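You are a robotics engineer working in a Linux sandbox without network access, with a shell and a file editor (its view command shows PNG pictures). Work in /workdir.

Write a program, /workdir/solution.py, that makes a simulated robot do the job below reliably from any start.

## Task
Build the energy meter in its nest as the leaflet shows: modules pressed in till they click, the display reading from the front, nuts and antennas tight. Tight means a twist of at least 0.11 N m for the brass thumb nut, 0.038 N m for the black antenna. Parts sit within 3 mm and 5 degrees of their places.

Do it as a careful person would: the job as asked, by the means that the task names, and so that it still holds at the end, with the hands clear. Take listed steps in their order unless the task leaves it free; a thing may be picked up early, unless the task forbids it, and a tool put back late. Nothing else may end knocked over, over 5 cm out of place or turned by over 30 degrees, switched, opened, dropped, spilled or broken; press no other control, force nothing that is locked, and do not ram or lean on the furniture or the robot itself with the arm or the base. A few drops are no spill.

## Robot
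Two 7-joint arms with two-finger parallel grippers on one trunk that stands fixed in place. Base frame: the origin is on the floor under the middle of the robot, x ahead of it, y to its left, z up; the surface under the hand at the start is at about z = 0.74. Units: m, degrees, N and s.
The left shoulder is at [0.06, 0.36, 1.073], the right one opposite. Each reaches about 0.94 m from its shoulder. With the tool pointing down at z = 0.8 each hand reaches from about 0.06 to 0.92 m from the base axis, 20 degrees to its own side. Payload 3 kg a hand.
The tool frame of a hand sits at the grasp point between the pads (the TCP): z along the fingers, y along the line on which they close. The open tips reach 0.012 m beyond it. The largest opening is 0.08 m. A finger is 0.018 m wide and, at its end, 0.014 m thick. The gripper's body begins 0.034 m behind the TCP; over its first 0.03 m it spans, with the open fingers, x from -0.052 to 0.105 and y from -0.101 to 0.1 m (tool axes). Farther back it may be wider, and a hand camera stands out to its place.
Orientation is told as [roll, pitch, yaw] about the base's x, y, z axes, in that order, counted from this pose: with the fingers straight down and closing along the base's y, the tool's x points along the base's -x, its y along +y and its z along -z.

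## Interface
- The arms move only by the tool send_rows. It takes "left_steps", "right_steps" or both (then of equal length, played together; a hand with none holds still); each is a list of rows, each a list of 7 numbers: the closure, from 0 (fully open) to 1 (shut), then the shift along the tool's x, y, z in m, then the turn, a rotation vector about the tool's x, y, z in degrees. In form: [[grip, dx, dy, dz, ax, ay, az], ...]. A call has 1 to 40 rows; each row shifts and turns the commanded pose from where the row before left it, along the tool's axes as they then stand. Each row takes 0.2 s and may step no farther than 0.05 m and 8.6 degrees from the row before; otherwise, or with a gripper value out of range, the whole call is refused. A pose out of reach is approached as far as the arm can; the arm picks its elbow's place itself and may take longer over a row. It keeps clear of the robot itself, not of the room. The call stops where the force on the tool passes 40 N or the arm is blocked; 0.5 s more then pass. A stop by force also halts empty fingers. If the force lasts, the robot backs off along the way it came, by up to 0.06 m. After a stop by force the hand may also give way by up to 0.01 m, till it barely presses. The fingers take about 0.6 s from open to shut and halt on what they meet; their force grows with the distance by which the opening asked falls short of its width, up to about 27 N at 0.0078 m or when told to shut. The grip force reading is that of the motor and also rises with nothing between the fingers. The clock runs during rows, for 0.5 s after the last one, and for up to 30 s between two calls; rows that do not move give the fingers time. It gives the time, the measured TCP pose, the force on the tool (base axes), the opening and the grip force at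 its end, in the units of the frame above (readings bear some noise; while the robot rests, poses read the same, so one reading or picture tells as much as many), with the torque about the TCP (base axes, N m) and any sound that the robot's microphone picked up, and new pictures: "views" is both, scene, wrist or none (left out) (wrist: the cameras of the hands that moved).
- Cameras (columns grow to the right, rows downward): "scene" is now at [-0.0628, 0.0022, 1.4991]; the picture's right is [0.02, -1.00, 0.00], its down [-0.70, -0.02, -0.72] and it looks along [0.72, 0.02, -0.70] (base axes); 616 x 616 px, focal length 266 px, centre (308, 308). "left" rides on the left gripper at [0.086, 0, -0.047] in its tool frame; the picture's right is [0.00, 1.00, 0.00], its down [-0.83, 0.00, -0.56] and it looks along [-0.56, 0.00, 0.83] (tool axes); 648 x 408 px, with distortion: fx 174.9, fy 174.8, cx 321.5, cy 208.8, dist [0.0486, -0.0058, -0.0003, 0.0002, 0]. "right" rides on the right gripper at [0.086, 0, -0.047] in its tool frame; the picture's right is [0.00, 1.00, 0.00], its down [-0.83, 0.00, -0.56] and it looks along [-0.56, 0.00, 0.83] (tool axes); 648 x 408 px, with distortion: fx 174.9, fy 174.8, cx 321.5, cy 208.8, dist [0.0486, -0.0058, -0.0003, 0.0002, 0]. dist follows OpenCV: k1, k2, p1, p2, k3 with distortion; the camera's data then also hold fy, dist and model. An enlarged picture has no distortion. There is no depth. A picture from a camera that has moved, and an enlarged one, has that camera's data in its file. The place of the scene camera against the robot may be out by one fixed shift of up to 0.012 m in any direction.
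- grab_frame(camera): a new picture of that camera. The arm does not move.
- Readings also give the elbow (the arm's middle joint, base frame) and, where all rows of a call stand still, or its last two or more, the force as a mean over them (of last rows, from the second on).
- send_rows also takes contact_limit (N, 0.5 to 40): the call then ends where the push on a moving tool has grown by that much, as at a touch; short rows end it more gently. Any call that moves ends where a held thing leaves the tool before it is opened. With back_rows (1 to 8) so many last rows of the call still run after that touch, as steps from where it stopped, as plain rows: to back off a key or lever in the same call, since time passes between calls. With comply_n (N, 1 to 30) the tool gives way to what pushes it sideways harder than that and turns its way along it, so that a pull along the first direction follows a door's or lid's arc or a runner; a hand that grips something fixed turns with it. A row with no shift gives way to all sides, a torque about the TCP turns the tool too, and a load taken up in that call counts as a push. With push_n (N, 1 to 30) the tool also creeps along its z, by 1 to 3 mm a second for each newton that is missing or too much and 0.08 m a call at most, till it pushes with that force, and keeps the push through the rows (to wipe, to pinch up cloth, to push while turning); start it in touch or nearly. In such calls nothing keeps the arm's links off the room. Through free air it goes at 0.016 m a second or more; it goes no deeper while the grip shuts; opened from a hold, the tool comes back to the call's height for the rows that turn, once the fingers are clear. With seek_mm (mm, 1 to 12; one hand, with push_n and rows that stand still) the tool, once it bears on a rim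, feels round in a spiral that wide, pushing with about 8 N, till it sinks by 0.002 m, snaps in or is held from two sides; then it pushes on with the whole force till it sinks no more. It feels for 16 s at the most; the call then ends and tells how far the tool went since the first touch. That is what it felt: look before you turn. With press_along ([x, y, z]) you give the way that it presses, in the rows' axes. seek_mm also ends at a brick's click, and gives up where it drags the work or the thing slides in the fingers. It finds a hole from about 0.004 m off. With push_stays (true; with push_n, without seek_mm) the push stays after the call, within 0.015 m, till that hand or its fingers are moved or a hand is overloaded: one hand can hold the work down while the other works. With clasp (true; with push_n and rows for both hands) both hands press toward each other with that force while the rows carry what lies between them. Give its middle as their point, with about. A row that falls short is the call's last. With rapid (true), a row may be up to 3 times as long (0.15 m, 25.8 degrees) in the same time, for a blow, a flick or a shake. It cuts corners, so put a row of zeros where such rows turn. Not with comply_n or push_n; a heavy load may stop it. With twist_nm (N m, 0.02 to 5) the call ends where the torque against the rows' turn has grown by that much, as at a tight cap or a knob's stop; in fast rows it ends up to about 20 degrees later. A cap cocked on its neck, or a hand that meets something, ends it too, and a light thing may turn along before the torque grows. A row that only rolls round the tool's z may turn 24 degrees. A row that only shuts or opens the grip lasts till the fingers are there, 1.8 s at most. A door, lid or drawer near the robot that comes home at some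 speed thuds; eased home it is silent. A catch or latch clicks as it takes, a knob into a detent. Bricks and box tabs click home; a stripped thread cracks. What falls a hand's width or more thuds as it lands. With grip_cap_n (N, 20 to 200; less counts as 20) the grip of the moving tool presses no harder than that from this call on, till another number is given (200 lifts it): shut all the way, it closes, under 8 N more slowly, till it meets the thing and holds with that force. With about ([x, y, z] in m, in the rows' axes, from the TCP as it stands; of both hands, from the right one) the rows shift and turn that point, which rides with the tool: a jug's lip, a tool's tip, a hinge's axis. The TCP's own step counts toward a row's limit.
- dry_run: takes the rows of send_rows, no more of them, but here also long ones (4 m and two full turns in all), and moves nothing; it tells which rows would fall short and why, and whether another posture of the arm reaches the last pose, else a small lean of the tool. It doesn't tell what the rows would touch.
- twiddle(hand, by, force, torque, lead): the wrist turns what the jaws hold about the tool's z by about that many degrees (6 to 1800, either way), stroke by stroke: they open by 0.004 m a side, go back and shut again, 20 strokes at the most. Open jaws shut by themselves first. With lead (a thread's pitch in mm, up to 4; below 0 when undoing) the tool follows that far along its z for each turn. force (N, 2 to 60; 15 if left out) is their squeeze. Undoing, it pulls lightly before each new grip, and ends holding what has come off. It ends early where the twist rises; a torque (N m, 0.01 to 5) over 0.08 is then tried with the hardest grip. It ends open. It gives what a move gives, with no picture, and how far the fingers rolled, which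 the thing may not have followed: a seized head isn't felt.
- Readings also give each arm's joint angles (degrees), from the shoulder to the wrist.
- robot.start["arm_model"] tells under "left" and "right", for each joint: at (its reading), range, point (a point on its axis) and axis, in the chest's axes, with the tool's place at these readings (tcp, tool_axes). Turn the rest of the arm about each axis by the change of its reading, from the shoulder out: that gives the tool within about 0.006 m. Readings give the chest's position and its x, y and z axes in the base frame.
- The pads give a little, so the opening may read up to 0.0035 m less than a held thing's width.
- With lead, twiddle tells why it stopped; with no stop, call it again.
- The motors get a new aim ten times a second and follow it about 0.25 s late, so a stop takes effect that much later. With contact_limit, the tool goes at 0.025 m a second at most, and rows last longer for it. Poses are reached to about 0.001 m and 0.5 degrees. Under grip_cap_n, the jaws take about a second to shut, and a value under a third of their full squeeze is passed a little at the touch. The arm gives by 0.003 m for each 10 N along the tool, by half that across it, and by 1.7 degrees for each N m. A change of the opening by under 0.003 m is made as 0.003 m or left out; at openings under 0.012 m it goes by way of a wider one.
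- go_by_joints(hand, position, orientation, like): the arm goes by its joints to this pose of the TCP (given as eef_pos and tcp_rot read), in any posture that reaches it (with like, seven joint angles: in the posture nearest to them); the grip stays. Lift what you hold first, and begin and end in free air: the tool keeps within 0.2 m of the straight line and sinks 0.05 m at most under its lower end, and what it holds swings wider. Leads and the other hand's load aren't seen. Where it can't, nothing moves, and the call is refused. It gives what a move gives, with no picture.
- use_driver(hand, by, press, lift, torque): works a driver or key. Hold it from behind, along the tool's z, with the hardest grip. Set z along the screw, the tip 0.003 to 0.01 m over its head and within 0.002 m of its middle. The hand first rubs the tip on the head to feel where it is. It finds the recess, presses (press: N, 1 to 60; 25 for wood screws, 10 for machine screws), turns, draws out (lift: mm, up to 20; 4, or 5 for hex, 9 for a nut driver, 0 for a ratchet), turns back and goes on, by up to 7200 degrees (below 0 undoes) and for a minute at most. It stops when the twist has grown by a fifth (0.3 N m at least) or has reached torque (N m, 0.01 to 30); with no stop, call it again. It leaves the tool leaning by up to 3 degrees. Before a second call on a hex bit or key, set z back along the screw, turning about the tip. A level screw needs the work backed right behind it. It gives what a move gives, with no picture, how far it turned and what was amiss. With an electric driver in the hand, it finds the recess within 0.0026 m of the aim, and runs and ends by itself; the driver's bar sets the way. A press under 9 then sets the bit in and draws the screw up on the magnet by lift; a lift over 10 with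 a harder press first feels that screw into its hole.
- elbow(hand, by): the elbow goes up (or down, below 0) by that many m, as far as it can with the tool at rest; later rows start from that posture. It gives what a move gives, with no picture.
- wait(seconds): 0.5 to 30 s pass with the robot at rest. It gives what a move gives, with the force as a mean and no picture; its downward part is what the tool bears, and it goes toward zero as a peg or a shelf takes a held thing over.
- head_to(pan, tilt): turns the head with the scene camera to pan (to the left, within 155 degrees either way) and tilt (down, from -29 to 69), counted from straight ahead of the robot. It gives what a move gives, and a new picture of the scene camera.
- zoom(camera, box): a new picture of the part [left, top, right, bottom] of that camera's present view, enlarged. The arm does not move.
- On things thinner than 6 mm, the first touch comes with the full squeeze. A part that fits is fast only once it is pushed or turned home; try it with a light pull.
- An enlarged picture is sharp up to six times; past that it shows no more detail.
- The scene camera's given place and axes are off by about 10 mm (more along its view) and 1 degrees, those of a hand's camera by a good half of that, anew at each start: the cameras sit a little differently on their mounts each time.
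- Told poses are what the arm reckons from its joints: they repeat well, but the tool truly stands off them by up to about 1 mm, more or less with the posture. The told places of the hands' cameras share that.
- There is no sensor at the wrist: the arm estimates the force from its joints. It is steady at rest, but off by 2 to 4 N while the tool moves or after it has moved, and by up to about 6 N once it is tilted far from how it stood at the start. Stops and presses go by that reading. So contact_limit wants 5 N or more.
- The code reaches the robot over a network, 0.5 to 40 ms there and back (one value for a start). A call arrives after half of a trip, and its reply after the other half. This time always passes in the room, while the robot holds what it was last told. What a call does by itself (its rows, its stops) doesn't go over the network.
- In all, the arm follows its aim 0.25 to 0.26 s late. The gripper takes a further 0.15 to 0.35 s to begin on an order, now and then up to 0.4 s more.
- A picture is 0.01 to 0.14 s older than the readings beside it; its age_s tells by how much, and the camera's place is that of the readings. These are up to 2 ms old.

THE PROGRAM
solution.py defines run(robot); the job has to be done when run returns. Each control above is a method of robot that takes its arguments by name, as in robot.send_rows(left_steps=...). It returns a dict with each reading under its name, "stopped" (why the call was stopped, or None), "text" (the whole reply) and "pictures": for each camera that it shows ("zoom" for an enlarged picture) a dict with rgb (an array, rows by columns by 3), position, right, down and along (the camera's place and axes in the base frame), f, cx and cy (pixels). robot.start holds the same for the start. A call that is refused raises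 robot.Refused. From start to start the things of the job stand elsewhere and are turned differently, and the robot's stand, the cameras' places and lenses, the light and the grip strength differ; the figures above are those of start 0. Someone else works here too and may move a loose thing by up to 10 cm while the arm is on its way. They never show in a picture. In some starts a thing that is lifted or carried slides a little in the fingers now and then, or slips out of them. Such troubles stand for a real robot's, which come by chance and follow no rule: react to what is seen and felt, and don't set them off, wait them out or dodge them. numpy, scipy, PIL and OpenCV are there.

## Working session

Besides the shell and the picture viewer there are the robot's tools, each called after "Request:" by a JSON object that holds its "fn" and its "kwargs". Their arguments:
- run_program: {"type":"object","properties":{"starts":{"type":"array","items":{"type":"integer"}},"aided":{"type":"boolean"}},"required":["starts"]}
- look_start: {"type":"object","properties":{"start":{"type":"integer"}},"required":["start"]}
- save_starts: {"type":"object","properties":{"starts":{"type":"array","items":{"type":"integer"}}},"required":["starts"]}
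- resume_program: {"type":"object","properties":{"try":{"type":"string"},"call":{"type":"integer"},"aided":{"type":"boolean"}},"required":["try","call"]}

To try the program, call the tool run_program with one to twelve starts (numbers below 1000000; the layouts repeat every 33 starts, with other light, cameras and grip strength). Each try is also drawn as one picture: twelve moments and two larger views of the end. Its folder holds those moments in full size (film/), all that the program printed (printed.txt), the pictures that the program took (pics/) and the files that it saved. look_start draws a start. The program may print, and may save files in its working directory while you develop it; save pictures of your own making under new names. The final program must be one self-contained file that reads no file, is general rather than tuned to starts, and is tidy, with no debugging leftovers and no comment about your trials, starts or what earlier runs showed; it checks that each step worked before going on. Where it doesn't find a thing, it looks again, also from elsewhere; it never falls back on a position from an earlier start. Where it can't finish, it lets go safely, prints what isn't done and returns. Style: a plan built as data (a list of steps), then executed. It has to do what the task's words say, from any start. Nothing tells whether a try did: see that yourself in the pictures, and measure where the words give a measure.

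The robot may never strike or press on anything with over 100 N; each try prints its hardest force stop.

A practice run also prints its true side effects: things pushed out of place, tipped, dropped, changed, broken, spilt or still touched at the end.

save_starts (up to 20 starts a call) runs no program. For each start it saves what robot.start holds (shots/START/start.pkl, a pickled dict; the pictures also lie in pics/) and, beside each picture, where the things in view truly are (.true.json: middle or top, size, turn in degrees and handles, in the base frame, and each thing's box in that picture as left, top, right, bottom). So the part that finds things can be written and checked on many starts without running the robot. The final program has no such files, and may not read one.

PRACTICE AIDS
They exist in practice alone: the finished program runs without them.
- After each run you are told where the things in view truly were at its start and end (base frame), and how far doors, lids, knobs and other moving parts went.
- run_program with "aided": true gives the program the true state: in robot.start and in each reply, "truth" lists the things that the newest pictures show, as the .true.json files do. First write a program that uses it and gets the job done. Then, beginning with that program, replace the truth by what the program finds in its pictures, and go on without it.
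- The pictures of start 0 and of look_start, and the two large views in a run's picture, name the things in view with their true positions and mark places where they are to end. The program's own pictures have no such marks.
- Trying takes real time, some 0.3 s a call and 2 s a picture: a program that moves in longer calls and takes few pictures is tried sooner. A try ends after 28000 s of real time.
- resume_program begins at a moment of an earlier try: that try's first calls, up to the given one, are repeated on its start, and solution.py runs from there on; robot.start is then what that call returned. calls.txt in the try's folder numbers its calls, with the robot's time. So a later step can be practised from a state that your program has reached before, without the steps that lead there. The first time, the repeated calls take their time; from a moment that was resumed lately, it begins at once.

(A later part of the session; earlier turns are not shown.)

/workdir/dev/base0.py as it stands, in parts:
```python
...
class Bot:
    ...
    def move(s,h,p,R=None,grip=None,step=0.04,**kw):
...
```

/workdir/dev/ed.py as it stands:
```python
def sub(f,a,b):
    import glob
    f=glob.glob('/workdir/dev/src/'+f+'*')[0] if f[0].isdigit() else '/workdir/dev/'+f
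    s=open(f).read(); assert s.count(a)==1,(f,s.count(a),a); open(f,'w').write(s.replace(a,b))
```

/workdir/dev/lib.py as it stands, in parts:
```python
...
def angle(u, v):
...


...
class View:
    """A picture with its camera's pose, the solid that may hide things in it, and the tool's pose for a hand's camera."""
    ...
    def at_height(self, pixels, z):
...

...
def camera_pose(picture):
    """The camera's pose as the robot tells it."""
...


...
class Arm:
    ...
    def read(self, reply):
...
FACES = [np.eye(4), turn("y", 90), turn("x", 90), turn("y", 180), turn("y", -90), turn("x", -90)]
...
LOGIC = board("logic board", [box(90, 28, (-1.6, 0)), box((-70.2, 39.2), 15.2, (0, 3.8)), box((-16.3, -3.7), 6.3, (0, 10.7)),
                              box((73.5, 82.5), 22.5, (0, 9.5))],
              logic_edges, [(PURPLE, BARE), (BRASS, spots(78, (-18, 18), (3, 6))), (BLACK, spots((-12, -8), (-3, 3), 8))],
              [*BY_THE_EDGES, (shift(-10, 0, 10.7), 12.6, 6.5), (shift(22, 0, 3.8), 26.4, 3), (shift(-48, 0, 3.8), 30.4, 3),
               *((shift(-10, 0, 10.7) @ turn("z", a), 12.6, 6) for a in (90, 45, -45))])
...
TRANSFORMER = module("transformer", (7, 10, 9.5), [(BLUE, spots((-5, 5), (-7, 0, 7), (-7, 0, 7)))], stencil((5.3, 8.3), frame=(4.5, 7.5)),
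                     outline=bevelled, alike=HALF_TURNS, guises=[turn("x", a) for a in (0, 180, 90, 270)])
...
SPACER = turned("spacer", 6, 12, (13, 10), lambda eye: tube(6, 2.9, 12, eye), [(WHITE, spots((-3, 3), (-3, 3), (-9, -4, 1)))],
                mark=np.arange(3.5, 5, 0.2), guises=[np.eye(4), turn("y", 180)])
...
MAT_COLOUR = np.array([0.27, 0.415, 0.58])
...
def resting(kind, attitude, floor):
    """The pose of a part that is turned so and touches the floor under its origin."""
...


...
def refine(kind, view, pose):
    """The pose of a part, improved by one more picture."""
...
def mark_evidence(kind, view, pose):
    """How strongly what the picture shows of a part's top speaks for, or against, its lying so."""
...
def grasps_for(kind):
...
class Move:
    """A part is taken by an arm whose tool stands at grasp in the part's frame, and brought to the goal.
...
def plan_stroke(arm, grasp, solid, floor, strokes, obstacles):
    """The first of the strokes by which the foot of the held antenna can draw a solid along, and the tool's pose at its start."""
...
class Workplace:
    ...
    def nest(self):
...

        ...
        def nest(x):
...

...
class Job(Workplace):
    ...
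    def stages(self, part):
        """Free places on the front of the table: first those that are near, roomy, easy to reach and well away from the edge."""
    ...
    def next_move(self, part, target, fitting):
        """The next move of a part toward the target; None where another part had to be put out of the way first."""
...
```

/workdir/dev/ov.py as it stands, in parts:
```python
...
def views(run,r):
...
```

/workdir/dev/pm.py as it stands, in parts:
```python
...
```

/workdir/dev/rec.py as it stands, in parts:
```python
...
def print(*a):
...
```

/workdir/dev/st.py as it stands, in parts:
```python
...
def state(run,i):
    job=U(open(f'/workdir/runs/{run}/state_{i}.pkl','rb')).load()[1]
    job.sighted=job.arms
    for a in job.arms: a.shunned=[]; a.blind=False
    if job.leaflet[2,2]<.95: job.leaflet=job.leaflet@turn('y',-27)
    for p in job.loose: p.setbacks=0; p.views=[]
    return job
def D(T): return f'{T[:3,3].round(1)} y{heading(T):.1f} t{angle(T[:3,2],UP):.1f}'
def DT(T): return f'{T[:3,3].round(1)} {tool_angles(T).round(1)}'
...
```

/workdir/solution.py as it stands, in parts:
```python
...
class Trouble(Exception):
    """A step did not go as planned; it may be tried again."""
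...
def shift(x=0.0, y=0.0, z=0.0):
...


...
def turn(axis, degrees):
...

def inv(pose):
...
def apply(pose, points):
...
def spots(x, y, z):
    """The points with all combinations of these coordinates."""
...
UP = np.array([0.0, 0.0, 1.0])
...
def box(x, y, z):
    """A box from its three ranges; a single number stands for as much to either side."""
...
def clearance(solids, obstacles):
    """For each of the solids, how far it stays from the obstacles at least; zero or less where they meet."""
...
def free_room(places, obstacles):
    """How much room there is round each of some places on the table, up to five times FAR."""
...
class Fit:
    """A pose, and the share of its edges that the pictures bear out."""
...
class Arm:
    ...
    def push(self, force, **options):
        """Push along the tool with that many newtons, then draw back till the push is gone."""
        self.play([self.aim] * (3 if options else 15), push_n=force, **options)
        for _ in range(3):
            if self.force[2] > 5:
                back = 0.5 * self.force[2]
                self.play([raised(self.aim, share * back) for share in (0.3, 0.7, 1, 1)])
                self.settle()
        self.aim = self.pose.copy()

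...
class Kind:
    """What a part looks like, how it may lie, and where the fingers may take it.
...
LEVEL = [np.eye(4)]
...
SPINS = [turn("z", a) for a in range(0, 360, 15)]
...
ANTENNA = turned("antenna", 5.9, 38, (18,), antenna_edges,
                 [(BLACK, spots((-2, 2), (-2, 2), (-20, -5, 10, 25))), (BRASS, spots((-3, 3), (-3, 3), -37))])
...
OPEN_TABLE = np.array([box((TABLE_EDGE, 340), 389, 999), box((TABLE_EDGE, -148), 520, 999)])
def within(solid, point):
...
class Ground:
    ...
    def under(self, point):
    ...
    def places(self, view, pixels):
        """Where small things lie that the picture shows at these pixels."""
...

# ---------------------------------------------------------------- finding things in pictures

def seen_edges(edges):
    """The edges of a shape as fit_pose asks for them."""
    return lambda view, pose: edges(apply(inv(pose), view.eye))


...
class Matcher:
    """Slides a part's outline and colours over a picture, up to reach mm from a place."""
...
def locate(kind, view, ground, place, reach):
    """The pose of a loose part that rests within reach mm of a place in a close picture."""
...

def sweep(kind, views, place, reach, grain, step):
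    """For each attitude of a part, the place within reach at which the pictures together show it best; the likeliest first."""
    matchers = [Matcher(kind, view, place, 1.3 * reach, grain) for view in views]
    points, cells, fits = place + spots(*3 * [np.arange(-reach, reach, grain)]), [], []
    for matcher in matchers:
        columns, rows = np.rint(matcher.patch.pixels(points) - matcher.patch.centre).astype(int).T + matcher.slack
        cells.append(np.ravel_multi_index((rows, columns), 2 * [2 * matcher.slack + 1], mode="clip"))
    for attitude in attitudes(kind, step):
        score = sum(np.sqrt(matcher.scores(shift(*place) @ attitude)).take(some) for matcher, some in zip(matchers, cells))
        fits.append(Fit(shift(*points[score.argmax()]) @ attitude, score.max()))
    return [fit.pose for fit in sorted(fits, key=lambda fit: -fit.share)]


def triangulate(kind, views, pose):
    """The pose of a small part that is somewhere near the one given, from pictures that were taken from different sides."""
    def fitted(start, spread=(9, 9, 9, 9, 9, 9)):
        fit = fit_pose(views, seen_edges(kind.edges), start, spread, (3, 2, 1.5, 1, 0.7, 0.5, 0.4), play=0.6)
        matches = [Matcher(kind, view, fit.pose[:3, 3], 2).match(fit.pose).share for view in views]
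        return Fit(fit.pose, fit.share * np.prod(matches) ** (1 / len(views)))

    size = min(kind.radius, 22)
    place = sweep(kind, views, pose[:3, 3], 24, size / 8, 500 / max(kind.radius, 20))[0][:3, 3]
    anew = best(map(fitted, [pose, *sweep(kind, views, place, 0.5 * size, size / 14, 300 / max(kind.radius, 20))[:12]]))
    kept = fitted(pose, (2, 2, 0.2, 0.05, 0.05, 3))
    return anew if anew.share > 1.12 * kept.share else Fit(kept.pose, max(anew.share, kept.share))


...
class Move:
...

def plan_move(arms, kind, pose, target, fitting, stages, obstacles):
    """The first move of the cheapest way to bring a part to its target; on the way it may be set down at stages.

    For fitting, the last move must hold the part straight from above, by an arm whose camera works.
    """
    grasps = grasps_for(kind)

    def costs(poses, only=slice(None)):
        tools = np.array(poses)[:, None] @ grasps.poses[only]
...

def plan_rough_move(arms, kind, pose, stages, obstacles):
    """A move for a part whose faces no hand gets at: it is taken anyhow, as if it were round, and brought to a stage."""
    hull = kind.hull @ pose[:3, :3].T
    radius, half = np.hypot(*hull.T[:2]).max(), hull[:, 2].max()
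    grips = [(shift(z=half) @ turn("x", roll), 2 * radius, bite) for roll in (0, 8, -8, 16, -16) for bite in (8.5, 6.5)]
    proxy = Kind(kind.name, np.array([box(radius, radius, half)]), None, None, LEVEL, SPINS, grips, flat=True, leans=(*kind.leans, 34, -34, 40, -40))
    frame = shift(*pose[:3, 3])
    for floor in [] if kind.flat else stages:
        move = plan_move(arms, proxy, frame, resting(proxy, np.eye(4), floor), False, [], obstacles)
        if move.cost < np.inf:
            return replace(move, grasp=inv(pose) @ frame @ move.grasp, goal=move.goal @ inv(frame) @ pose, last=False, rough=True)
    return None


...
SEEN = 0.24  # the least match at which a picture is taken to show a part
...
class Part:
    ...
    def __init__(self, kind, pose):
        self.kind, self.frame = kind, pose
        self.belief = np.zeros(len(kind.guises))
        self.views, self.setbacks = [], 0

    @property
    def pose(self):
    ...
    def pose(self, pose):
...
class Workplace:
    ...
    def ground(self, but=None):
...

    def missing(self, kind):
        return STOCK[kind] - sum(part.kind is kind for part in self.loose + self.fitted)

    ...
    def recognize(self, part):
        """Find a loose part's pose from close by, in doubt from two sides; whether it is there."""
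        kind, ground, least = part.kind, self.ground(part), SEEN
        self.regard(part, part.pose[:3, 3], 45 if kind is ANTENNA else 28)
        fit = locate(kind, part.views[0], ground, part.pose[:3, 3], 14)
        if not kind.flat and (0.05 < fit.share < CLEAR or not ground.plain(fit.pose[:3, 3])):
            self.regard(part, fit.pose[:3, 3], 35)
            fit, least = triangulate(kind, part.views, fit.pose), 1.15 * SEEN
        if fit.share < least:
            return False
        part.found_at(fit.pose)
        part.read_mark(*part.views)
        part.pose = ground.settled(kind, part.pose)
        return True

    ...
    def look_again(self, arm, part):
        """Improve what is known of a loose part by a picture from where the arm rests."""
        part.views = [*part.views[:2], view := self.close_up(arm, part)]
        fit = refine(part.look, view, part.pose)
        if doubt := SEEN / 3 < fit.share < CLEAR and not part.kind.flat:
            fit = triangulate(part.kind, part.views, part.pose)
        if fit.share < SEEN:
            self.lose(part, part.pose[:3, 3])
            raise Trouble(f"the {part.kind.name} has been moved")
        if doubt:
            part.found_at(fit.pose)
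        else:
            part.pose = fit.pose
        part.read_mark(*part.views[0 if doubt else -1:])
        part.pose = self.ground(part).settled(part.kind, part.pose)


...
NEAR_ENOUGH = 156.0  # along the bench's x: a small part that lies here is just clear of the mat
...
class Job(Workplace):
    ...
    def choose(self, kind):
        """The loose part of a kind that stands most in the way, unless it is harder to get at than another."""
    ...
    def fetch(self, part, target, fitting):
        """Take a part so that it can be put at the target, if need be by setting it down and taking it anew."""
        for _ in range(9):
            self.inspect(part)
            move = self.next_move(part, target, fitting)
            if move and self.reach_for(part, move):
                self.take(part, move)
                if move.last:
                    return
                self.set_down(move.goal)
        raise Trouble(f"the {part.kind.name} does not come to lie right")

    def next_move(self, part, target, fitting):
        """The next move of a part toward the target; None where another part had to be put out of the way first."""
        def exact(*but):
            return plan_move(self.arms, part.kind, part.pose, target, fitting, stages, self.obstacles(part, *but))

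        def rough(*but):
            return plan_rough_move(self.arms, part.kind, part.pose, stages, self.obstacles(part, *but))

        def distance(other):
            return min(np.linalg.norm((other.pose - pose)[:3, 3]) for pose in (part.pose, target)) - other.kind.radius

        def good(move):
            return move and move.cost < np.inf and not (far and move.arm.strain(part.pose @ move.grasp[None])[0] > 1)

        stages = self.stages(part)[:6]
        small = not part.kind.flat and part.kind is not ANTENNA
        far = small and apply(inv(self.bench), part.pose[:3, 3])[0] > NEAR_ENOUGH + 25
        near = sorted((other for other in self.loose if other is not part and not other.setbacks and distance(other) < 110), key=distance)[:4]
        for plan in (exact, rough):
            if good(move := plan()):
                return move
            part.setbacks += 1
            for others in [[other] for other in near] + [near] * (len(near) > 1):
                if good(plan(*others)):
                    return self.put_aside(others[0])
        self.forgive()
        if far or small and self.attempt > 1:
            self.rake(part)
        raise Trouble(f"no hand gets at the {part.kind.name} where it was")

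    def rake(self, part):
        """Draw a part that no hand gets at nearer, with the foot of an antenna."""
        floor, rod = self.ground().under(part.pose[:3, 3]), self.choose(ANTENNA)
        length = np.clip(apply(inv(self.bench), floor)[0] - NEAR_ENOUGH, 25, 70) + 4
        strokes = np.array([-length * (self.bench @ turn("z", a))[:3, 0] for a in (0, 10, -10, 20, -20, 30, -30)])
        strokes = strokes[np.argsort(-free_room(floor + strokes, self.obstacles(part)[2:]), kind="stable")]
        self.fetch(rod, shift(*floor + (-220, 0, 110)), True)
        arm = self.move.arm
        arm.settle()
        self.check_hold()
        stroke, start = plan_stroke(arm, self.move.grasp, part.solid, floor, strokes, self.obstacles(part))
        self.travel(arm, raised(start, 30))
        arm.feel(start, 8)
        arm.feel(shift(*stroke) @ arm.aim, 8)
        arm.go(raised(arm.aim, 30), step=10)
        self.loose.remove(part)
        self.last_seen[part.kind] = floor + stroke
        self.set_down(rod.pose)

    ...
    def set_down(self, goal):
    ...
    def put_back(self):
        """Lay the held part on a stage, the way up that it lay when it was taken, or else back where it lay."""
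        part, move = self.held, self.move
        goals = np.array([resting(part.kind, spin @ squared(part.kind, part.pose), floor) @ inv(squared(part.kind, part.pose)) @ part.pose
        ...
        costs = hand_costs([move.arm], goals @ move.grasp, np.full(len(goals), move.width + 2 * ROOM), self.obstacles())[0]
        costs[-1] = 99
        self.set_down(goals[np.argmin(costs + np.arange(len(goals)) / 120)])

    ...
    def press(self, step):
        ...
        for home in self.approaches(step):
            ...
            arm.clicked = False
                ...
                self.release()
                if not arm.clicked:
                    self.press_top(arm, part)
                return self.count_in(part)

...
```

```bash
cd /workdir/dev; sed -n 1,135p src/20_pictures.py; diff src_030/80_job.py src/80_job.py; ls /workdir/runs/031_start3317/pics | sed -n 1,4p; ls /workdir/runs/031_start3317/pics | grep -E '^(4[0-9][0-9])_.*png' | tr '\n' ' '; cat /workdir/runs/031_start3317/pics/428*.json
```

```text
# ---------------------------------------------------------------- edges of shapes
# Edges are arrays of samples; each row holds a point and the edge's direction there.

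def line(a, b, count=10, margin=0.1):
    a, b = np.asarray(a, float), np.asarray(b, float)
    out = np.empty((count, 6))
    out[:, :3] = a + (b - a) * (margin + (1 - 2 * margin) * np.arange(count)[:, None] / (count - 1))
    out[:, 3:] = unit(b - a)
    return out


def arc(centre, radius, count=16, middle=0.0, half=np.pi):
    a = middle + half * ((np.arange(count) + 0.5) * 2 / count - 1)
    cos, sin, zero = np.cos(a), np.sin(a), 0 * a
    return np.array([radius * cos, radius * sin, zero, -sin, cos, zero]).T + [*centre, 0, 0, 0]


def rim(centre, radius, eye, near, count=10, half=1.3):
    """The part of a level circle that lies toward the eye, or away from it."""
    toward = np.arctan2(eye[1] - centre[1], eye[0] - centre[0])
    return arc(centre, radius, count, toward + (0 if near else np.pi), half)


def flanks(centre, radius, low, high, eye, count=8):
    """The two outlines of an upright cylinder."""
    toward = np.arctan2(eye[1] - centre[1], eye[0] - centre[0])
    distance = np.hypot(eye[0] - centre[0], eye[1] - centre[1])
    if distance < 2 * radius:
        return np.empty((0, 6))
    feet = [(centre[0] + radius * np.cos(a), centre[1] + radius * np.sin(a))
            for a in toward + np.arccos(radius / distance) * np.array([-1, 1])]
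    return np.vstack([line((*foot, low), (*foot, high), count) for foot in feet])


def oblong(centre, half_x, half_y, count=10, margin=0.12):
    ends = np.asarray(centre, float) + np.array([[-1, -1, 0], [1, -1, 0], [1, 1, 0], [-1, 1, 0]]) * [half_x, half_y, 0]
    return np.vstack([line(ends[i - 1], ends[i], count, margin) for i in range(4)])


def walls(centre, half, low, high, eye, inside=False, count=8):
    """The outline of four upright walls, seen from outside them or through their opening."""
    out = []
    for axis, side in itertools.product((0, 1), (-1, 1)):
        facing = side * (eye[axis] - centre[axis]) > half[axis]
        middle = np.array([*centre, high if facing == inside else low], float)
        middle[axis] += side * half[axis]
        along = np.eye(3)[1 - axis] * half[1 - axis]
        out.append(line(middle - along, middle + along, count, 0.22))
    return np.vstack(out)


def block(centre, half, eye, rounding=0.5, count=8):
    """The outline of a block with rounded edges, and more sparsely the edges within that outline."""
    out, eye, half = [np.empty((0, 6))], eye - centre, np.asarray(half, float)
    for k, s, t in itertools.product(range(3), (-1, 1), (-1, 1)):
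        i, j = (k + 1) % 3, (k + 2) % 3
        u, v = s * eye[i] - half[i], t * eye[j] - half[j]
        if max(u, v) > 0:
            inner = min(u, v) > 0
            outward = unit(np.array([1.0, 1.0]) if inner else np.abs([v, u]))
            ends = np.zeros((2, 3))
            ends[:, [i, j]] = (half[[i, j]] - rounding * (1 - outward)) * [s, t]
            ends[:, k] = -half[k], half[k]
            out.append(line(*(ends + centre), count // 2 if inner else count, 0.16))
    return np.vstack(out)


def bevelled(half, eye, bevel=0.65, rounding=1.2):
    """The edges of a block about the origin whose upright edges are rounded and whose top and bottom are bevelled."""
    half, out = np.asarray(half, float), []
    for i, side, end in itertools.product((0, 1), (-1, 1), (-1, 1)):
        u, v = side * eye[i] - half[i], end * eye[2] - half[2]
        for (across, up), facing in (((bevel, 0), v), ((0, bevel), u)):
            if max(facing, u + v) > 0:
                middle = np.eye(3)[i] * side * (half[i] - across) + UP * end * (half[2] - up)
                along = np.eye(3)[1 - i] * half[1 - i]
                out.append(line(middle - along, middle + along, 4 if min(facing, u + v) > 0 else 8, 0.2))
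    for signs in spots((-1, 1), (-1, 1), 0):
        u, v, _ = signs * eye - half
        if u * v < 0:
            foot = signs * (half - rounding * (1 - unit(np.abs([v, u, 0]))))
            out.append(line(foot - UP * half[2], foot + UP * half[2], 8, 0.16))
    return np.vstack(out)


def tube(radius, bore, half, eye, rounding=0.3):
    """The edges of an upright tube about the origin."""
    out = [flanks((0, 0), radius, -half, half, eye)]
    for side in (-1, 1):
        end = (0, 0, side * (half - rounding / 2))
        if side * eye[2] > half + 0.2 * np.hypot(*eye[:2]):
            out += [arc(end, radius - rounding / 2, 20), arc((0, 0, side * half), bore, 14)]
        elif np.hypot(*eye[:2]) > 2 * radius:
            out.append(rim(end, radius - rounding / 2, eye, near=True))
    return np.vstack(out)


def lathed(barrels, rings, eye):
    """The edges in view of an upright turned shape: each barrel has a radius, a bottom and a top, each ring a radius and a height."""
    edges = np.vstack([*(flanks((0, 0), radius, low, high, eye, int(2 + (high - low) / 2)) for radius, low, high in barrels),
                       *(arc((0, 0, z), radius, int(8 + 1.5 * radius)) for radius, z in rings)])
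    x, y, z = (edges[:, None, :3] + unit(eye - edges[:, None, :3]) * np.array([1, 2, 4, 8, 14])[:, None]).T
    return edges[~np.any([(np.hypot(x, y) < radius - 0.3) & (z > low + 0.1) & (z < high - 0.1) for radius, low, high in barrels], axis=(0, 1))]


def placed(pose, edges):
    return np.hstack([apply(pose, edges[:, :3]), edges[:, 3:] @ pose[:3, :3].T])


# ---------------------------------------------------------------- pictures

DIRECTIONS = 8


@dataclass
class View:
    """A picture with its camera's pose, the solid that may hide things in it, and the tool's pose for a hand's camera."""
    rgb: np.ndarray
    pose: np.ndarray
    f: float
    centre: np.ndarray
    screen: np.ndarray = field(default_factory=lambda: np.empty((0, 4, 4)))
    tool: np.ndarray = None

    @property
    def eye(self):
        return self.pose[:3, 3]

    @cached_property
    def tones(self):
        return cv2.GaussianBlur(np.sqrt(self.rgb * 255), (0, 0), 0.8)

    @cached_property
    def edge_maps(self):
        """For each direction, how clearly an edge runs across it at each pixel or right beside it, from 0 to 1."""
49c49
<         """Free places on the front of the table, first those that are near, easy to reach and have room round them."""
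---
>         """Free places on the front of the table: first those that are near, roomy, easy to reach and well away from the edge."""
51,53c51,54
<         room = free_room(places, self.obstacles(part)[2:])
<         cost = np.linalg.norm(places - part.pose[:3, 3], axis=1) - 4 * room + 1000 * np.maximum(self.strain_over(places) - 0.8, 0)
<         free = (room > part.kind.radius + (5 if part.kind.flat else 25)) & (STAGES[:, 0] - part.kind.radius > TABLE_EDGE)
---
>         room, margin = free_room(places, self.obstacles(part)[2:]), STAGES[:, 0] - TABLE_EDGE
>         cost = (np.linalg.norm(places - part.pose[:3, 3], axis=1) - 4 * room - 6 * np.minimum(margin, 150)
>                 + 1000 * np.maximum(self.strain_over(places) - 0.8, 0))
>         free = (room > part.kind.radius + (5 if part.kind.flat else 25)) & (margin > part.kind.radius)
000_left.json
000_left.png
000_right.json
000_right.png
404_zoom.png 410_zoom.png 424_zoom.png 428_zoom.png 435_zoom.png 444_zoom.png 445_zoom.png 464_zoom.png 468_zoom.png 473_zoom.png 479_zoom.png 485_zoom.png 494_zoom.png {"position": [0.547, -0.0262, 0.8926], "right": [-0.9393, 0.3431, -0.0005], "down": [0.2831, 0.7761, 0.5634], "along": [0.1937, 0.5291, -0.8262], "f": 707.1, "cx": 340.6, "cy": 363.3, "age_s": 0.025}
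```

```bash
cd /workdir/dev; cat > e1.py <<'EOF'
from ed import sub
# twins
sub('50','''def sweep(kind, views, place, reach, grain, step):
    """For each attitude of a part, the place within reach at which the pictures together show it best; the likeliest first."""
    matchers = [Matcher(kind, view, place, 1.3 * reach, grain) for view in views]
    points, cells, fits = place + spots(*3 * [np.arange(-reach, reach, grain)]), [], []
''','''def spacing(points, places):
    """How far each of the points is from the nearest of the places."""
    return np.linalg.norm(points[..., None, :] - places, axis=-1).min(-1, initial=np.inf)


def sweep(kind, views, twins, place, reach, grain, step):
    """For each attitude of a part, the place within reach at which the pictures together show it best; the likeliest first."""
    matchers = [Matcher(kind, view, place, 1.3 * reach, grain) for view in views]
    points, cells, fits = place + spots(*3 * [np.arange(-reach, reach, grain)]), [], []
    points = points[spacing(points, twins) > TOO_CLOSE]
''')
sub('50','''def triangulate(kind, views, pose):
    """The pose of a small part that is somewhere near the one given, from pictures that were taken from different sides."""
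''','''def triangulate(kind, views, twins, pose):
    """The pose of a small part near the one given, from pictures taken from different sides; twins are the places of its likes."""
''')
sub('50','''        return Fit(fit.pose, fit.share * np.prod(matches) ** (1 / len(views)))
''','''        return Fit(fit.pose, fit.share * np.prod(matches) ** (1 / len(views)) * (spacing(fit.pose[:3, 3], twins) > TOO_CLOSE))
''')
sub('50','sweep(kind, views, pose[:3, 3], 24,','sweep(kind, views, twins, pose[:3, 3], 24,')
sub('50','*sweep(kind, views, place, 0.5 * size','*sweep(kind, views, twins, place, 0.5 * size')
sub('50','''# ---------------------------------------------------------------- finding things in pictures

''','''# ---------------------------------------------------------------- finding things in pictures

TOO_CLOSE = 9.0  # what is seen this near to a known part of the same kind is that part


''')
sub('70','''    def missing(self, kind):
''','''    def twins(self, part):
        """The places of the other parts of a part's kind."""
        return np.reshape([other.pose[:3, 3] for other in self.loose + self.fitted if other.kind is part.kind and other is not part], (-1, 3))

    def missing(self, kind):
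''')
sub('70','''        fit = locate(kind, part.views[0], ground, part.pose[:3, 3], 14)
''','''        fit = locate(kind, part.views[0], ground, part.pose[:3, 3], 14)
        if spacing(fit.pose[:3, 3], self.twins(part)) < TOO_CLOSE:
            fit = Fit(part.pose, SEEN)
''')
sub('70','triangulate(kind, part.views, fit.pose)','triangulate(kind, part.views, self.twins(part), fit.pose)')
sub('70','triangulate(part.kind, part.views, part.pose)','triangulate(part.kind, part.views, self.twins(part), part.pose)')
sub('70','''        self.views, self.setbacks = [], 0
''','''        self.views, self.stops, self.setbacks = [], [], 0
''')
# stages
sub('60','''        for _ in range(3):
            rest = (stop_costs[0]''','''        stop_costs[:, ~lies_free(kind, stops[0], obstacles)] = np.inf
        for _ in range(3):
            rest = (stop_costs[0]''')
sub('60','''def plan_move(arms, kind''','''def lies_free(kind, poses, obstacles):
    """In which of the poses a part touches nothing but the table."""
    return clearance(np.array(poses)[:, None] @ kind.solid, obstacles[1:]) > 4


def plan_move(arms, kind''')
sub('80','''- 4 * room - 6 * np.minimum(margin, 150)
''','''- 4 * room - 6 * np.minimum(margin, 150) * (not part.kind.flat)
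''')
sub('80','''        free = (room > part.kind.radius + (5 if part.kind.flat else 25)) & (margin > part.kind.radius)
''','''        uses = sum(np.linalg.norm((places - stop)[:, :2], axis=1) < 20 for stop in part.stops)
        free = (room > part.kind.radius + (5 if part.kind.flat else 25)) & (margin > part.kind.radius) & (uses < 5)
''')
sub('80','''        """Free places on the front of the table: first those that are near, roomy, easy to reach and well away from the edge."""
''','''        """Free places on the front of the table at which a part has not yet been set down again and again.

        First come those that are near, roomy, easy to reach and, for a small part, well away from the edge.
        """
''')
sub('80','''                self.set_down(move.goal)
        raise Trouble''','''                part.stops.append(move.goal[:3, 3])
                self.set_down(move.goal)
        raise Trouble''')
sub('80','''        costs[-1] = 99
''','''        costs[~lies_free(part.kind, goals, self.obstacles())] = np.inf
        costs[-1] = 99
''')
# rough grips and raking
sub('60','''def plan_rough_move(arms, kind, pose, stages, obstacles):
    """A move for a part whose faces no hand gets at: it is taken anyhow, as if it were round, and brought to a stage."""
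    hull = kind.hull @ pose[:3, :3].T
    radius, half = np.hypot(*hull.T[:2]).max(), hull[:, 2].max()
    grips = [(shift(z=half) @ turn("x", roll), 2 * radius, bite) for roll in (0, 8, -8, 16, -16) for bite in (8.5, 6.5)]
    proxy = Kind(kind.name, np.array([box(radius, radius, half)]), None, None, LEVEL, SPINS, grips, flat=True, leans=(*kind.leans, 34, -34, 40, -40))
    frame = shift(*pose[:3, 3])
''','''def rounded(kind, pose):
    """A stand-in for a small part that lies so: an upright, round thing, which may be taken from above at any turn."""
    hull = kind.hull @ pose[:3, :3].T
    radius, half = np.hypot(*hull.T[:2]).max(), hull[:, 2].max()
    grips = [(shift(z=half + lift) @ turn("x", roll), 2 * radius, bite)
             for lift, bites in ((0, (8.5, 6.5)), (1.5, (6.5,))) for roll in (0, 8, -8, 16, -16) for bite in bites]
    return Kind(kind.name, np.array([box(radius, radius, half)]), None, None, LEVEL, SPINS, grips, flat=True, leans=(*kind.leans, 34, -34, 40, -40))


def plan_rough_move(arms, kind, pose, stages, obstacles):
    """A move for a part whose faces no hand gets at: it is taken anyhow, as if it were round, and brought to a stage."""
    proxy, frame = rounded(kind, pose), shift(*pose[:3, 3])
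''')
sub('80','''    def rake(self, part):
        """Draw a part that no hand gets at nearer, with the foot of an antenna."""
        floor, rod = self.ground().under(part.pose[:3, 3]), self.choose(ANTENNA)
        length = np.clip(apply(inv(self.bench), floor)[0] - NEAR_ENOUGH, 25, 70) + 4
        strokes = np.array([-length * (self.bench @ turn("z", a))[:3, 0] for a in (0, 10, -10, 20, -20, 30, -30)])
        strokes = strokes[np.argsort(-free_room(floor + strokes, self.obstacles(part)[2:]), kind="stable")]
        self.fetch''','''    def strokes(self, part, floor):
        """Ways to draw a part along, the best first: a far part toward the robot, any other to where a hand gets at it."""
        def cost(stroke):
            room = clearance(np.array([shift(*share * stroke + 3 * UP) @ part.solid for share in (0.5, 1)]), obstacles[1:])
            if room.min() < 1 or not within(self.bench @ OPEN_TABLE, floor + 2 * stroke):
                return 99 - room.sum()
            end = shift(*part.pose[:3, 3] + stroke)
            return min(plan_move(self.arms, proxy, end, end, False, [], obstacles).cost, 30) + 4 * np.exp(-room[1] / 6)

        beyond, obstacles, proxy = self.beyond(part), self.obstacles(part), rounded(part.kind, part.pose)
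        if beyond > 25:
            strokes = np.array([-(min(beyond, 70) + 4) * (self.bench @ turn("z", a))[:3, 0] for a in (0, 10, -10, 20, -20, 30, -30)])
            return strokes[np.argsort(-free_room(floor + strokes, obstacles[2:]), kind="stable")]
        return sorted((length * turn("z", a)[:3, 0] for length in (28, 50) for a in range(0, 360, 20)), key=cost)[:12]

    def beyond(self, part):
        """How much farther from the robot a small part lies than it would just behind the mat."""
        return apply(inv(self.bench), part.pose[:3, 3])[0] - NEAR_ENOUGH

    def rake(self, part):
        """Draw a part that no hand gets at to a better place, with the foot of an antenna."""
        floor, rod = self.ground().under(part.pose[:3, 3]), self.choose(ANTENNA)
        strokes = self.strokes(part, floor)
        self.fetch''')
sub('80','''far = small and apply(inv(self.bench), part.pose[:3, 3])[0] > NEAR_ENOUGH + 25''','''far = small and self.beyond(part) > 25''')
# no click: doubt the mark
sub('80','''        if not arm.clicked:
            raise Trouble(f"the {part.kind.name} does not click")''','''        if not arm.clicked:
            part.frame, part.belief = part.pose, 0 * part.belief
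            raise Trouble(f"the {part.kind.name} does not click")''')
EOF
./p e1.py; sed -i 's/for p in job.loose: p.setbacks=0; p.views=\[\]/for p in job.loose+job.fitted: p.setbacks=0; p.views=[]; p.stops=[]/' st.py; cat build.sh; cp /workdir/solution.py /tmp/keep.py; ./build.sh
```

```text
#!/bin/bash
# usage: build.sh [driver.py]  -> /workdir/solution.py and dev/lib.py
cd /workdir/dev; cat src/*.py > lib.py
if [ -n "$1" ]; then cat lib.py rec.py "$1" | sed "s/@END@/$(( $(date +%s) + 60*${MIN:-80} ))/" > ../solution.py; else cp lib.py ../solution.py; fi
python3 -m py_compile ../solution.py && rm -rf ../__pycache__
```

```bash
cd /workdir/dev; cat > t_a.py <<'EOF'
from st import *
import time
job=state('025_start24',7)
print([ (p.kind.name,apply(inv(job.bench),p.pose[:3,3]).round(0)) for p in job.loose if p.kind in (TRANSFORMER,SPACER)])
part=[p for p in job.loose if p.kind is TRANSFORMER][0]
part.pose=resting(TRANSFORMER,turn('z',-19)@FACES[1],np.array([843,-295,job.bench[2,3]]))
sp=max([p for p in job.loose if p.kind is SPACER],key=lambda p:p.pose[0,3]); print(D(sp.pose))
sp.pose=shift(865-sp.pose[0,3],-223-sp.pose[1,3],0)@sp.pose
print(apply(inv(job.bench),part.pose[:3,3]), job.beyond(part))
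for yaw in (-19,0,30,60,90):
  part.pose=resting(TRANSFORMER,turn('z',yaw)@FACES[1],np.array([843,-295,job.bench[2,3]]))
  t=time.time(); m=plan_rough_move(job.arms,part.kind,part.pose,job.stages(part)[:6],job.obstacles(part)); print(yaw,'rough',m and (m.cost,DT(part.pose@m.grasp)),time.time()-t)
part.pose=resting(TRANSFORMER,turn('z',-19)@FACES[1],np.array([843,-295,job.bench[2,3]]))
floor=job.ground().under(part.pose[:3,3])
t=time.time(); s=job.strokes(part,floor); print(time.time()-t); print(np.array(s)@job.bench[:3,:3])
rod=job.choose(ANTENNA)
m=plan_move(job.arms,ANTENNA,rod.pose,shift(*floor+(-220,0,110)),True,[],job.obstacles(rod)); print(m.arm.name,m.cost)
job.held=rod
t=time.time(); st,start=plan_stroke(m.arm,m.grasp,part.solid,floor,s,job.obstacles(part)); print(st,DT(start),time.time()-t)
job.held=None
part.pose=shift(*st*.85)@part.pose
t=time.time(); m=job.next_move(part,job.nest@shift(26,0,15.9),True); print(m and (m.cost,m.rough,DT(part.pose@m.grasp)),time.time()-t)
EOF
timeout 200 ./p t_a.py > /tmp/a.txt 2>&1 &
cat > t_b.py <<'EOF'
from st import *
import time
job=state('025_start25',12)
part=[p for p in job.loose if p.kind is LOGIC][0]; print(D(part.pose))
target=job.nest@shift(0,0,32)
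for first in (part.pose.copy(), shift(460,336,part.pose[2,3])@turn('z',-15)@turn('y',2.8)):
  part.pose=first; part.stops=[]
  for k in range(4):
    t=time.time(); m=job.next_move(part,target,True)
    print([tuple(apply(inv(job.bench),s)[:2].round(0).astype(int)) for s in job.stages(part)[:6]]) if k==0 else 0
    print(m.arm.name,round(m.cost,2),m.last,D(inv(job.bench)@m.goal),round(time.time()-t,1))
    if m.last: break
    part.pose=m.goal; part.stops.append(m.goal[:3,3])
EOF
timeout 200 ./p t_b.py; wait; cat /tmp/a.txt
```

```text
[469.4 342.5 735.2] y-16.2 t6.6
[('transformer', array([ 187., -341.,    7.])), ('spacer', array([ 166., -263.,   12.])), ('spacer', array([ 138., -103.,   12.])), ('spacer', array([-203., -281.,   12.])), ('spacer', array([ -22., -362.,   12.]))]
[ 860.2 -222.9  752.1] y0.0 t0.0
[ 148.37 -334.96    7.  ] -7.631329621326245
-19 rough (np.float64(6.5854442984003665), '[ 843.  -295.   761.1] [-90.   0.   0.]') 0.2506856918334961
0 rough (np.float64(6.5854442984003665), '[ 843.  -295.   761.1] [-90.   0.   0.]') 0.2028486728668213
30 rough (np.float64(6.5854442984003665), '[ 843.  -295.   761.1] [-90.   0.   0.]') 0.19329047203063965
60 rough (np.float64(6.5854442984003665), '[ 843.  -295.   761.1] [-90.   0.   0.]') 0.19874811172485352
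90 rough (np.float64(6.5854442984003665), '[ 843.  -295.   761.1] [-90.   0.   0.]') 0.19721198081970215
2.1386289596557617
[[ 21.45  18.     0.  ]
 [ 26.31   9.57   0.  ]
 [ 28.    -0.     0.  ]
 [ 26.31  -9.58   0.  ]
 [ 25.    43.3    0.  ]
 [ 38.3   32.14   0.  ]
 [ 21.45 -18.     0.  ]
 [ 46.99  17.1    0.  ]
 [  8.69  49.24   0.  ]
 [ 14.   -24.25   0.  ]
 [ 50.    -0.     0.  ]
 [  4.86  27.57   0.  ]]
left inf
Traceback (most recent call last):
  File "/workdir/dev/t_a.py", line 19, in <module>
    t=time.time(); st,start=plan_stroke(m.arm,m.grasp,part.solid,floor,s,job.obstacles(part)); print(st,DT(start),time.time()-t)
                            ~~~~~~~~~~~^^^^^^^^^^^^^^^^^^^^^^^^^^^^^^^^^^^^^^^^^^^^^^^^^^^^^^
  File "/workdir/dev/lib.py", line 1382, in plan_stroke
    raise Trouble("the antenna does not get behind the part")
lib.Trouble: the antenna does not get behind the part
Traceback (most recent call last):
  File "/workdir/dev/t_b.py", line 9, in <module>
    t=time.time(); m=job.next_move(part,target,True)
                     ~~~~~~~~~~~~~^^^^^^^^^^^^^^^^^^
  File "/workdir/dev/lib.py", line 1841, in next_move
    raise Trouble(f"no hand gets at the {part.kind.name} where it was")
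lib.Trouble: no hand gets at the logic board where it was
```

```bash
cd /workdir/dev; sed -n 135,261p src/20_pictures.py | grep -n -A28 'class Camera' ; grep -n -A50 'class Camera' src/30_arm.py | head -70; python3 pm.py 031_start3317 400 500 5 300
```

```text
40:class Camera:
41-    """A camera that takes enlarged pictures, with its mounting error and its colour cast taken out."""
42-
43-    def __init__(self, robot, name):
44-        self.robot, self.name = robot, name
45-        self.lens = robot.start["pictures"][name]
46-        self.size = np.array(self.lens["rgb"].shape[1::-1])
47-        self.error = np.eye(4)
48-        self.gain = np.full(3, 1 / 255, np.float32)
49-
50-    def frame(self, told, points):
51-        """The corners of the part of the whole picture that shows the points, from that told pose."""
52-        q = apply(inv(told @ self.error), points)
53-        flat = q[:, :2] / np.maximum(q[:, 2:], 5.0)
54-        k1, k2 = self.lens.get("dist", (0, 0))[:2]
55-        r2 = np.minimum((flat ** 2).sum(1, keepdims=True), 5.0)
56-        pixels = flat * (1 + k1 * r2 + k2 * r2 ** 2) * self.lens["f"] + [self.lens["cx"], self.lens["cy"]]
57-        return pixels.min(0), pixels.max(0)
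58-
59-    def zoom(self, low, high):
60-        """The told pose of the camera, and a picture of that part of its view."""
61-        least = self.size / 13
62-        half, middle = np.maximum((high - low) / 2, least), np.clip((low + high) / 2, least, self.size - least)
63-        part = np.r_[np.maximum(middle - half, 0), np.minimum(middle + half, self.size)]
64-        picture = self.robot.zoom(camera=self.name, box=np.round(part, 1).tolist())["pictures"]["zoom"]
65-        told = camera_pose(picture)
66-        centre = np.array([picture["cx"], picture["cy"]]) - 0.5
67-        return told, View(picture["rgb"].astype(np.float32) * self.gain, told @ self.error, picture["f"], centre)
68-
69-    def balance(self, view, points, true_colour):
70-        """Set the colours right by points that mostly show a known colour."""
71-        self.gain = self.gain * np.float32(true_colour / np.median(sample(view.rgb, view.pixels(points[view.shows(points)])), axis=0))
72-
73-
74-class Arm:
75-    """One arm: its motions, its gripper and its camera. It counts as blind if that camera's picture is washed out."""
76-
77-    def __init__(self, robot, name):
78-        self.robot, self.name = robot, name
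79-        self.side = 1 if name == "left" else -1
80-        chest = np.array(robot.start["chest position"]) * 1000
81-        self.shoulder = chest + np.array(robot.start["arm_model"][name]["point"][0]) * 1000
82-        self.park = tool_pose((400, self.side * 455, 1000))
83-        self.camera = Camera(robot, name)
84-        self.blind = bool(np.median(self.camera.lens["rgb"].max(-1)) > 250)
85-        self.offsets, self.shunned = [], []
86-        self.opening, self.clicked = FULL_GAP, False
87-        self.read(robot.start)
88-        self.aim = self.pose.copy()
89-
90-    def read(self, reply):
15
```

View /tmp/m.png

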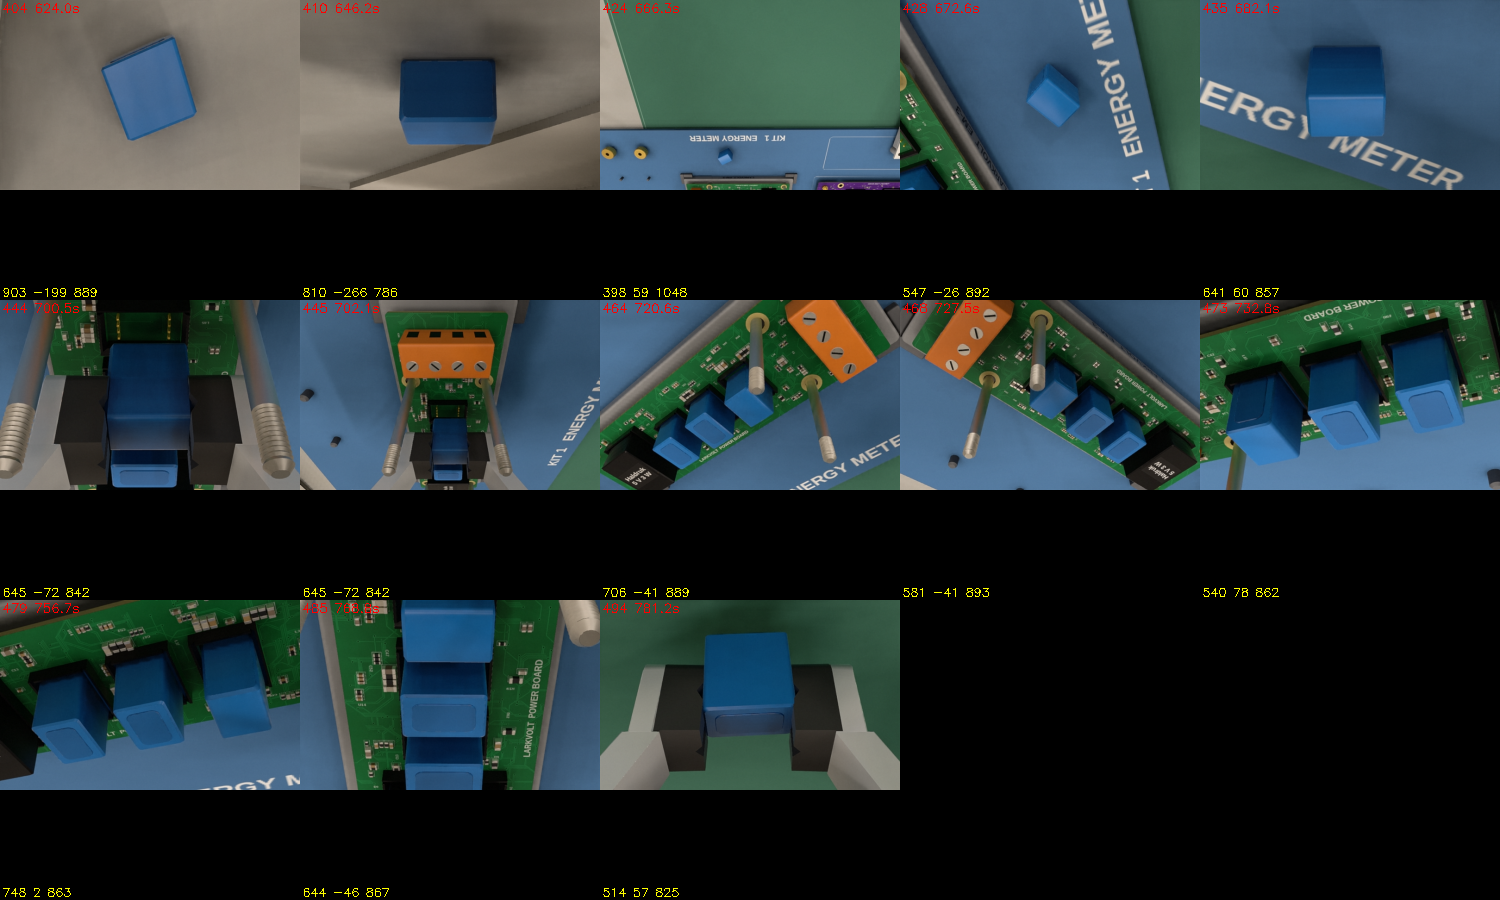

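```bash
cd /workdir/dev; cat > e1.py <<'EOF'
from ed import sub
sub('60','''        tools = tools[(gaps > 2) & (gaps < 6)]
''','''        tools = tools[(gaps > 2) & (gaps < 6) & (clearance(tools[:, None] @ rod, obstacles[1:2]) > -1.5)]
''')
sub('80','key=cost)[:12]','key=cost)[:20]')
EOF
./p e1.py; ./build.sh
python3 - <<'EOF'
s=open('t_a.py').read()
s=s.replace("m=plan_move(job.arms,ANTENNA,rod.pose,shift(*floor+(-220,0,110)),True,[],job.obstacles(rod)); print(m.arm.name,m.cost)","m=Move(job.arms[1],grasps_for(ANTENNA).poses[0],11.8,None,True,0)").replace("(-19,0,30,60,90)","(-19,)")
open('t_a.py','w').write(s)
s=open('t_b.py').read()
s=s.replace("for first in (part.pose.copy(), shift(460,336,part.pose[2,3])@","for first in (shift(469,342,job.bench[2,3]+1.6)@turn('z',-16), shift(460,336,job.bench[2,3]+6)@")
open('t_b.py','w').write(s)
EOF
cat > t_c.py <<'EOF'
from st import *
import json,cv2
def load(run,n,gain=None):
    j=json.load(open(f'/workdir/runs/{run}/pics/{n}_zoom.json')); rgb=cv2.imread(f'/workdir/runs/{run}/pics/{n}_zoom.png')[...,::-1].astype(np.float32)
    return View(rgb*gain,camera_pose(j),j['f'],np.array([j['cx'],j['cy']])-.5)
run='031_start3317'
v=load(run,428,1/255); g=np.float32(MAT_COLOUR/np.median(v.rgb[:, 250:450].reshape(-1,3),axis=0))/255
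class G:
    def under(s,p): return np.r_[p[:2],748.]
for n in (428,435):
    v=load(run,n,g); h,w=v.rgb.shape[:2]
    place=v.at_height(np.array([w/2,h/2]),758)
    fit=locate(TRANSFORMER,v,G(),place,14); print(n,D(fit.pose),fit.share, fit.pose[2,:3].round(2))
    up=fit.pose@min(TRANSFORMER.guises,key=lambda q:angle((fit.pose@q)[:3,2],UP))
    for q in TRANSFORMER.guises:
        P=refine(TRANSFORMER,v,resting(TRANSFORMER,up@q,np.r_[up[:2,3],748])).pose
        print('   ',(P)[:3,2].round(2),round(mark_evidence(TRANSFORMER,v,P),2), round(mark_evidence(TRANSFORMER,v,fit.pose@inv(fit.pose)@up@q),2))
EOF
(timeout 200 ./p t_a.py > /tmp/a.txt 2>&1 &) ; timeout 100 ./p t_c.py; timeout 200 ./p t_b.py; sleep 3; tail -n +4 /tmp/a.txt
```

```text
428 [567.3  23.2 757.9] y26.8 t90.0 0.4360809045679429 [ 0.  1. -0.]
    [-0. -0.  1.] 0.56 0.39
    [ 0.  0. -1.] 0.0 0.0
    [ 0.47 -0.88 -0.  ] 0.0 0.0
    [-0.47  0.88  0.  ] 0.0 0.0
435 [563.2  20.6 757. ] y28.0 t0.0 0.5298287384212017 [-0.  0.  1.]
    [0. 0. 1.] -0.08 -0.07
    [-0. -0. -1.] 0.0 0.0
    [ 0.46 -0.89 -0.  ] 0.0 0.0
    [-0.46  0.89  0.  ] 0.0 0.0
[469.4 342.5 735.2] y-16.2 t6.6
[(np.int64(-265), np.int64(-240)), (np.int64(-205), np.int64(240)), (np.int64(-205), np.int64(-240)), (np.int64(-205), np.int64(180)), (np.int64(-265), np.int64(240)), (np.int64(-265), np.int64(180))]
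left 4.29 False [-265.  -240.     1.6] y-119.9 t0.0 0.0
left 1.94 True [ 0.  0. 49.] y-90.0 t0.0 0.0
[(np.int64(-265), np.int64(-240)), (np.int64(-205), np.int64(240)), (np.int64(-205), np.int64(-240)), (np.int64(-205), np.int64(180)), (np.int64(-265), np.int64(240)), (np.int64(-265), np.int64(180))]
left 2.41 True [ 0.  0. 49.] y-90.0 t0.0 0.0
-19 rough (np.float64(6.5854442984003665), '[ 843.  -295.   761.1] [-90.   0.   0.]') 0.19636774063110352
2.243318796157837
[[ 21.45  18.     0.  ]
 [ 26.31   9.57   0.  ]
 [ 28.    -0.     0.  ]
 [ 26.31  -9.58   0.  ]
 [ 25.    43.3    0.  ]
 [ 38.3   32.14   0.  ]
 [ 21.45 -18.     0.  ]
 [ 46.99  17.1    0.  ]
 [  8.69  49.24   0.  ]
 [ 14.   -24.25   0.  ]
 [ 50.    -0.     0.  ]
 [  4.86  27.57   0.  ]
 [ 46.98 -17.1    0.  ]
 [ 14.    24.25   0.  ]
 [ 38.3  -32.14   0.  ]
 [  4.86 -27.58   0.  ]
 [ 25.   -43.3    0.  ]
 [  8.68 -49.24   0.  ]
 [-38.3  -32.14   0.  ]
 [ -4.86 -27.57   0.  ]]
[21.45 18.    0.  ] [ 825.4 -309.8  816.1] [-90.   0.   0.] 0.15072846412658691
(np.float64(2.9760899706782387), True, '[ 856.5 -275.   757.6] [135.  34.  -0.]') 0.31633758544921875
```

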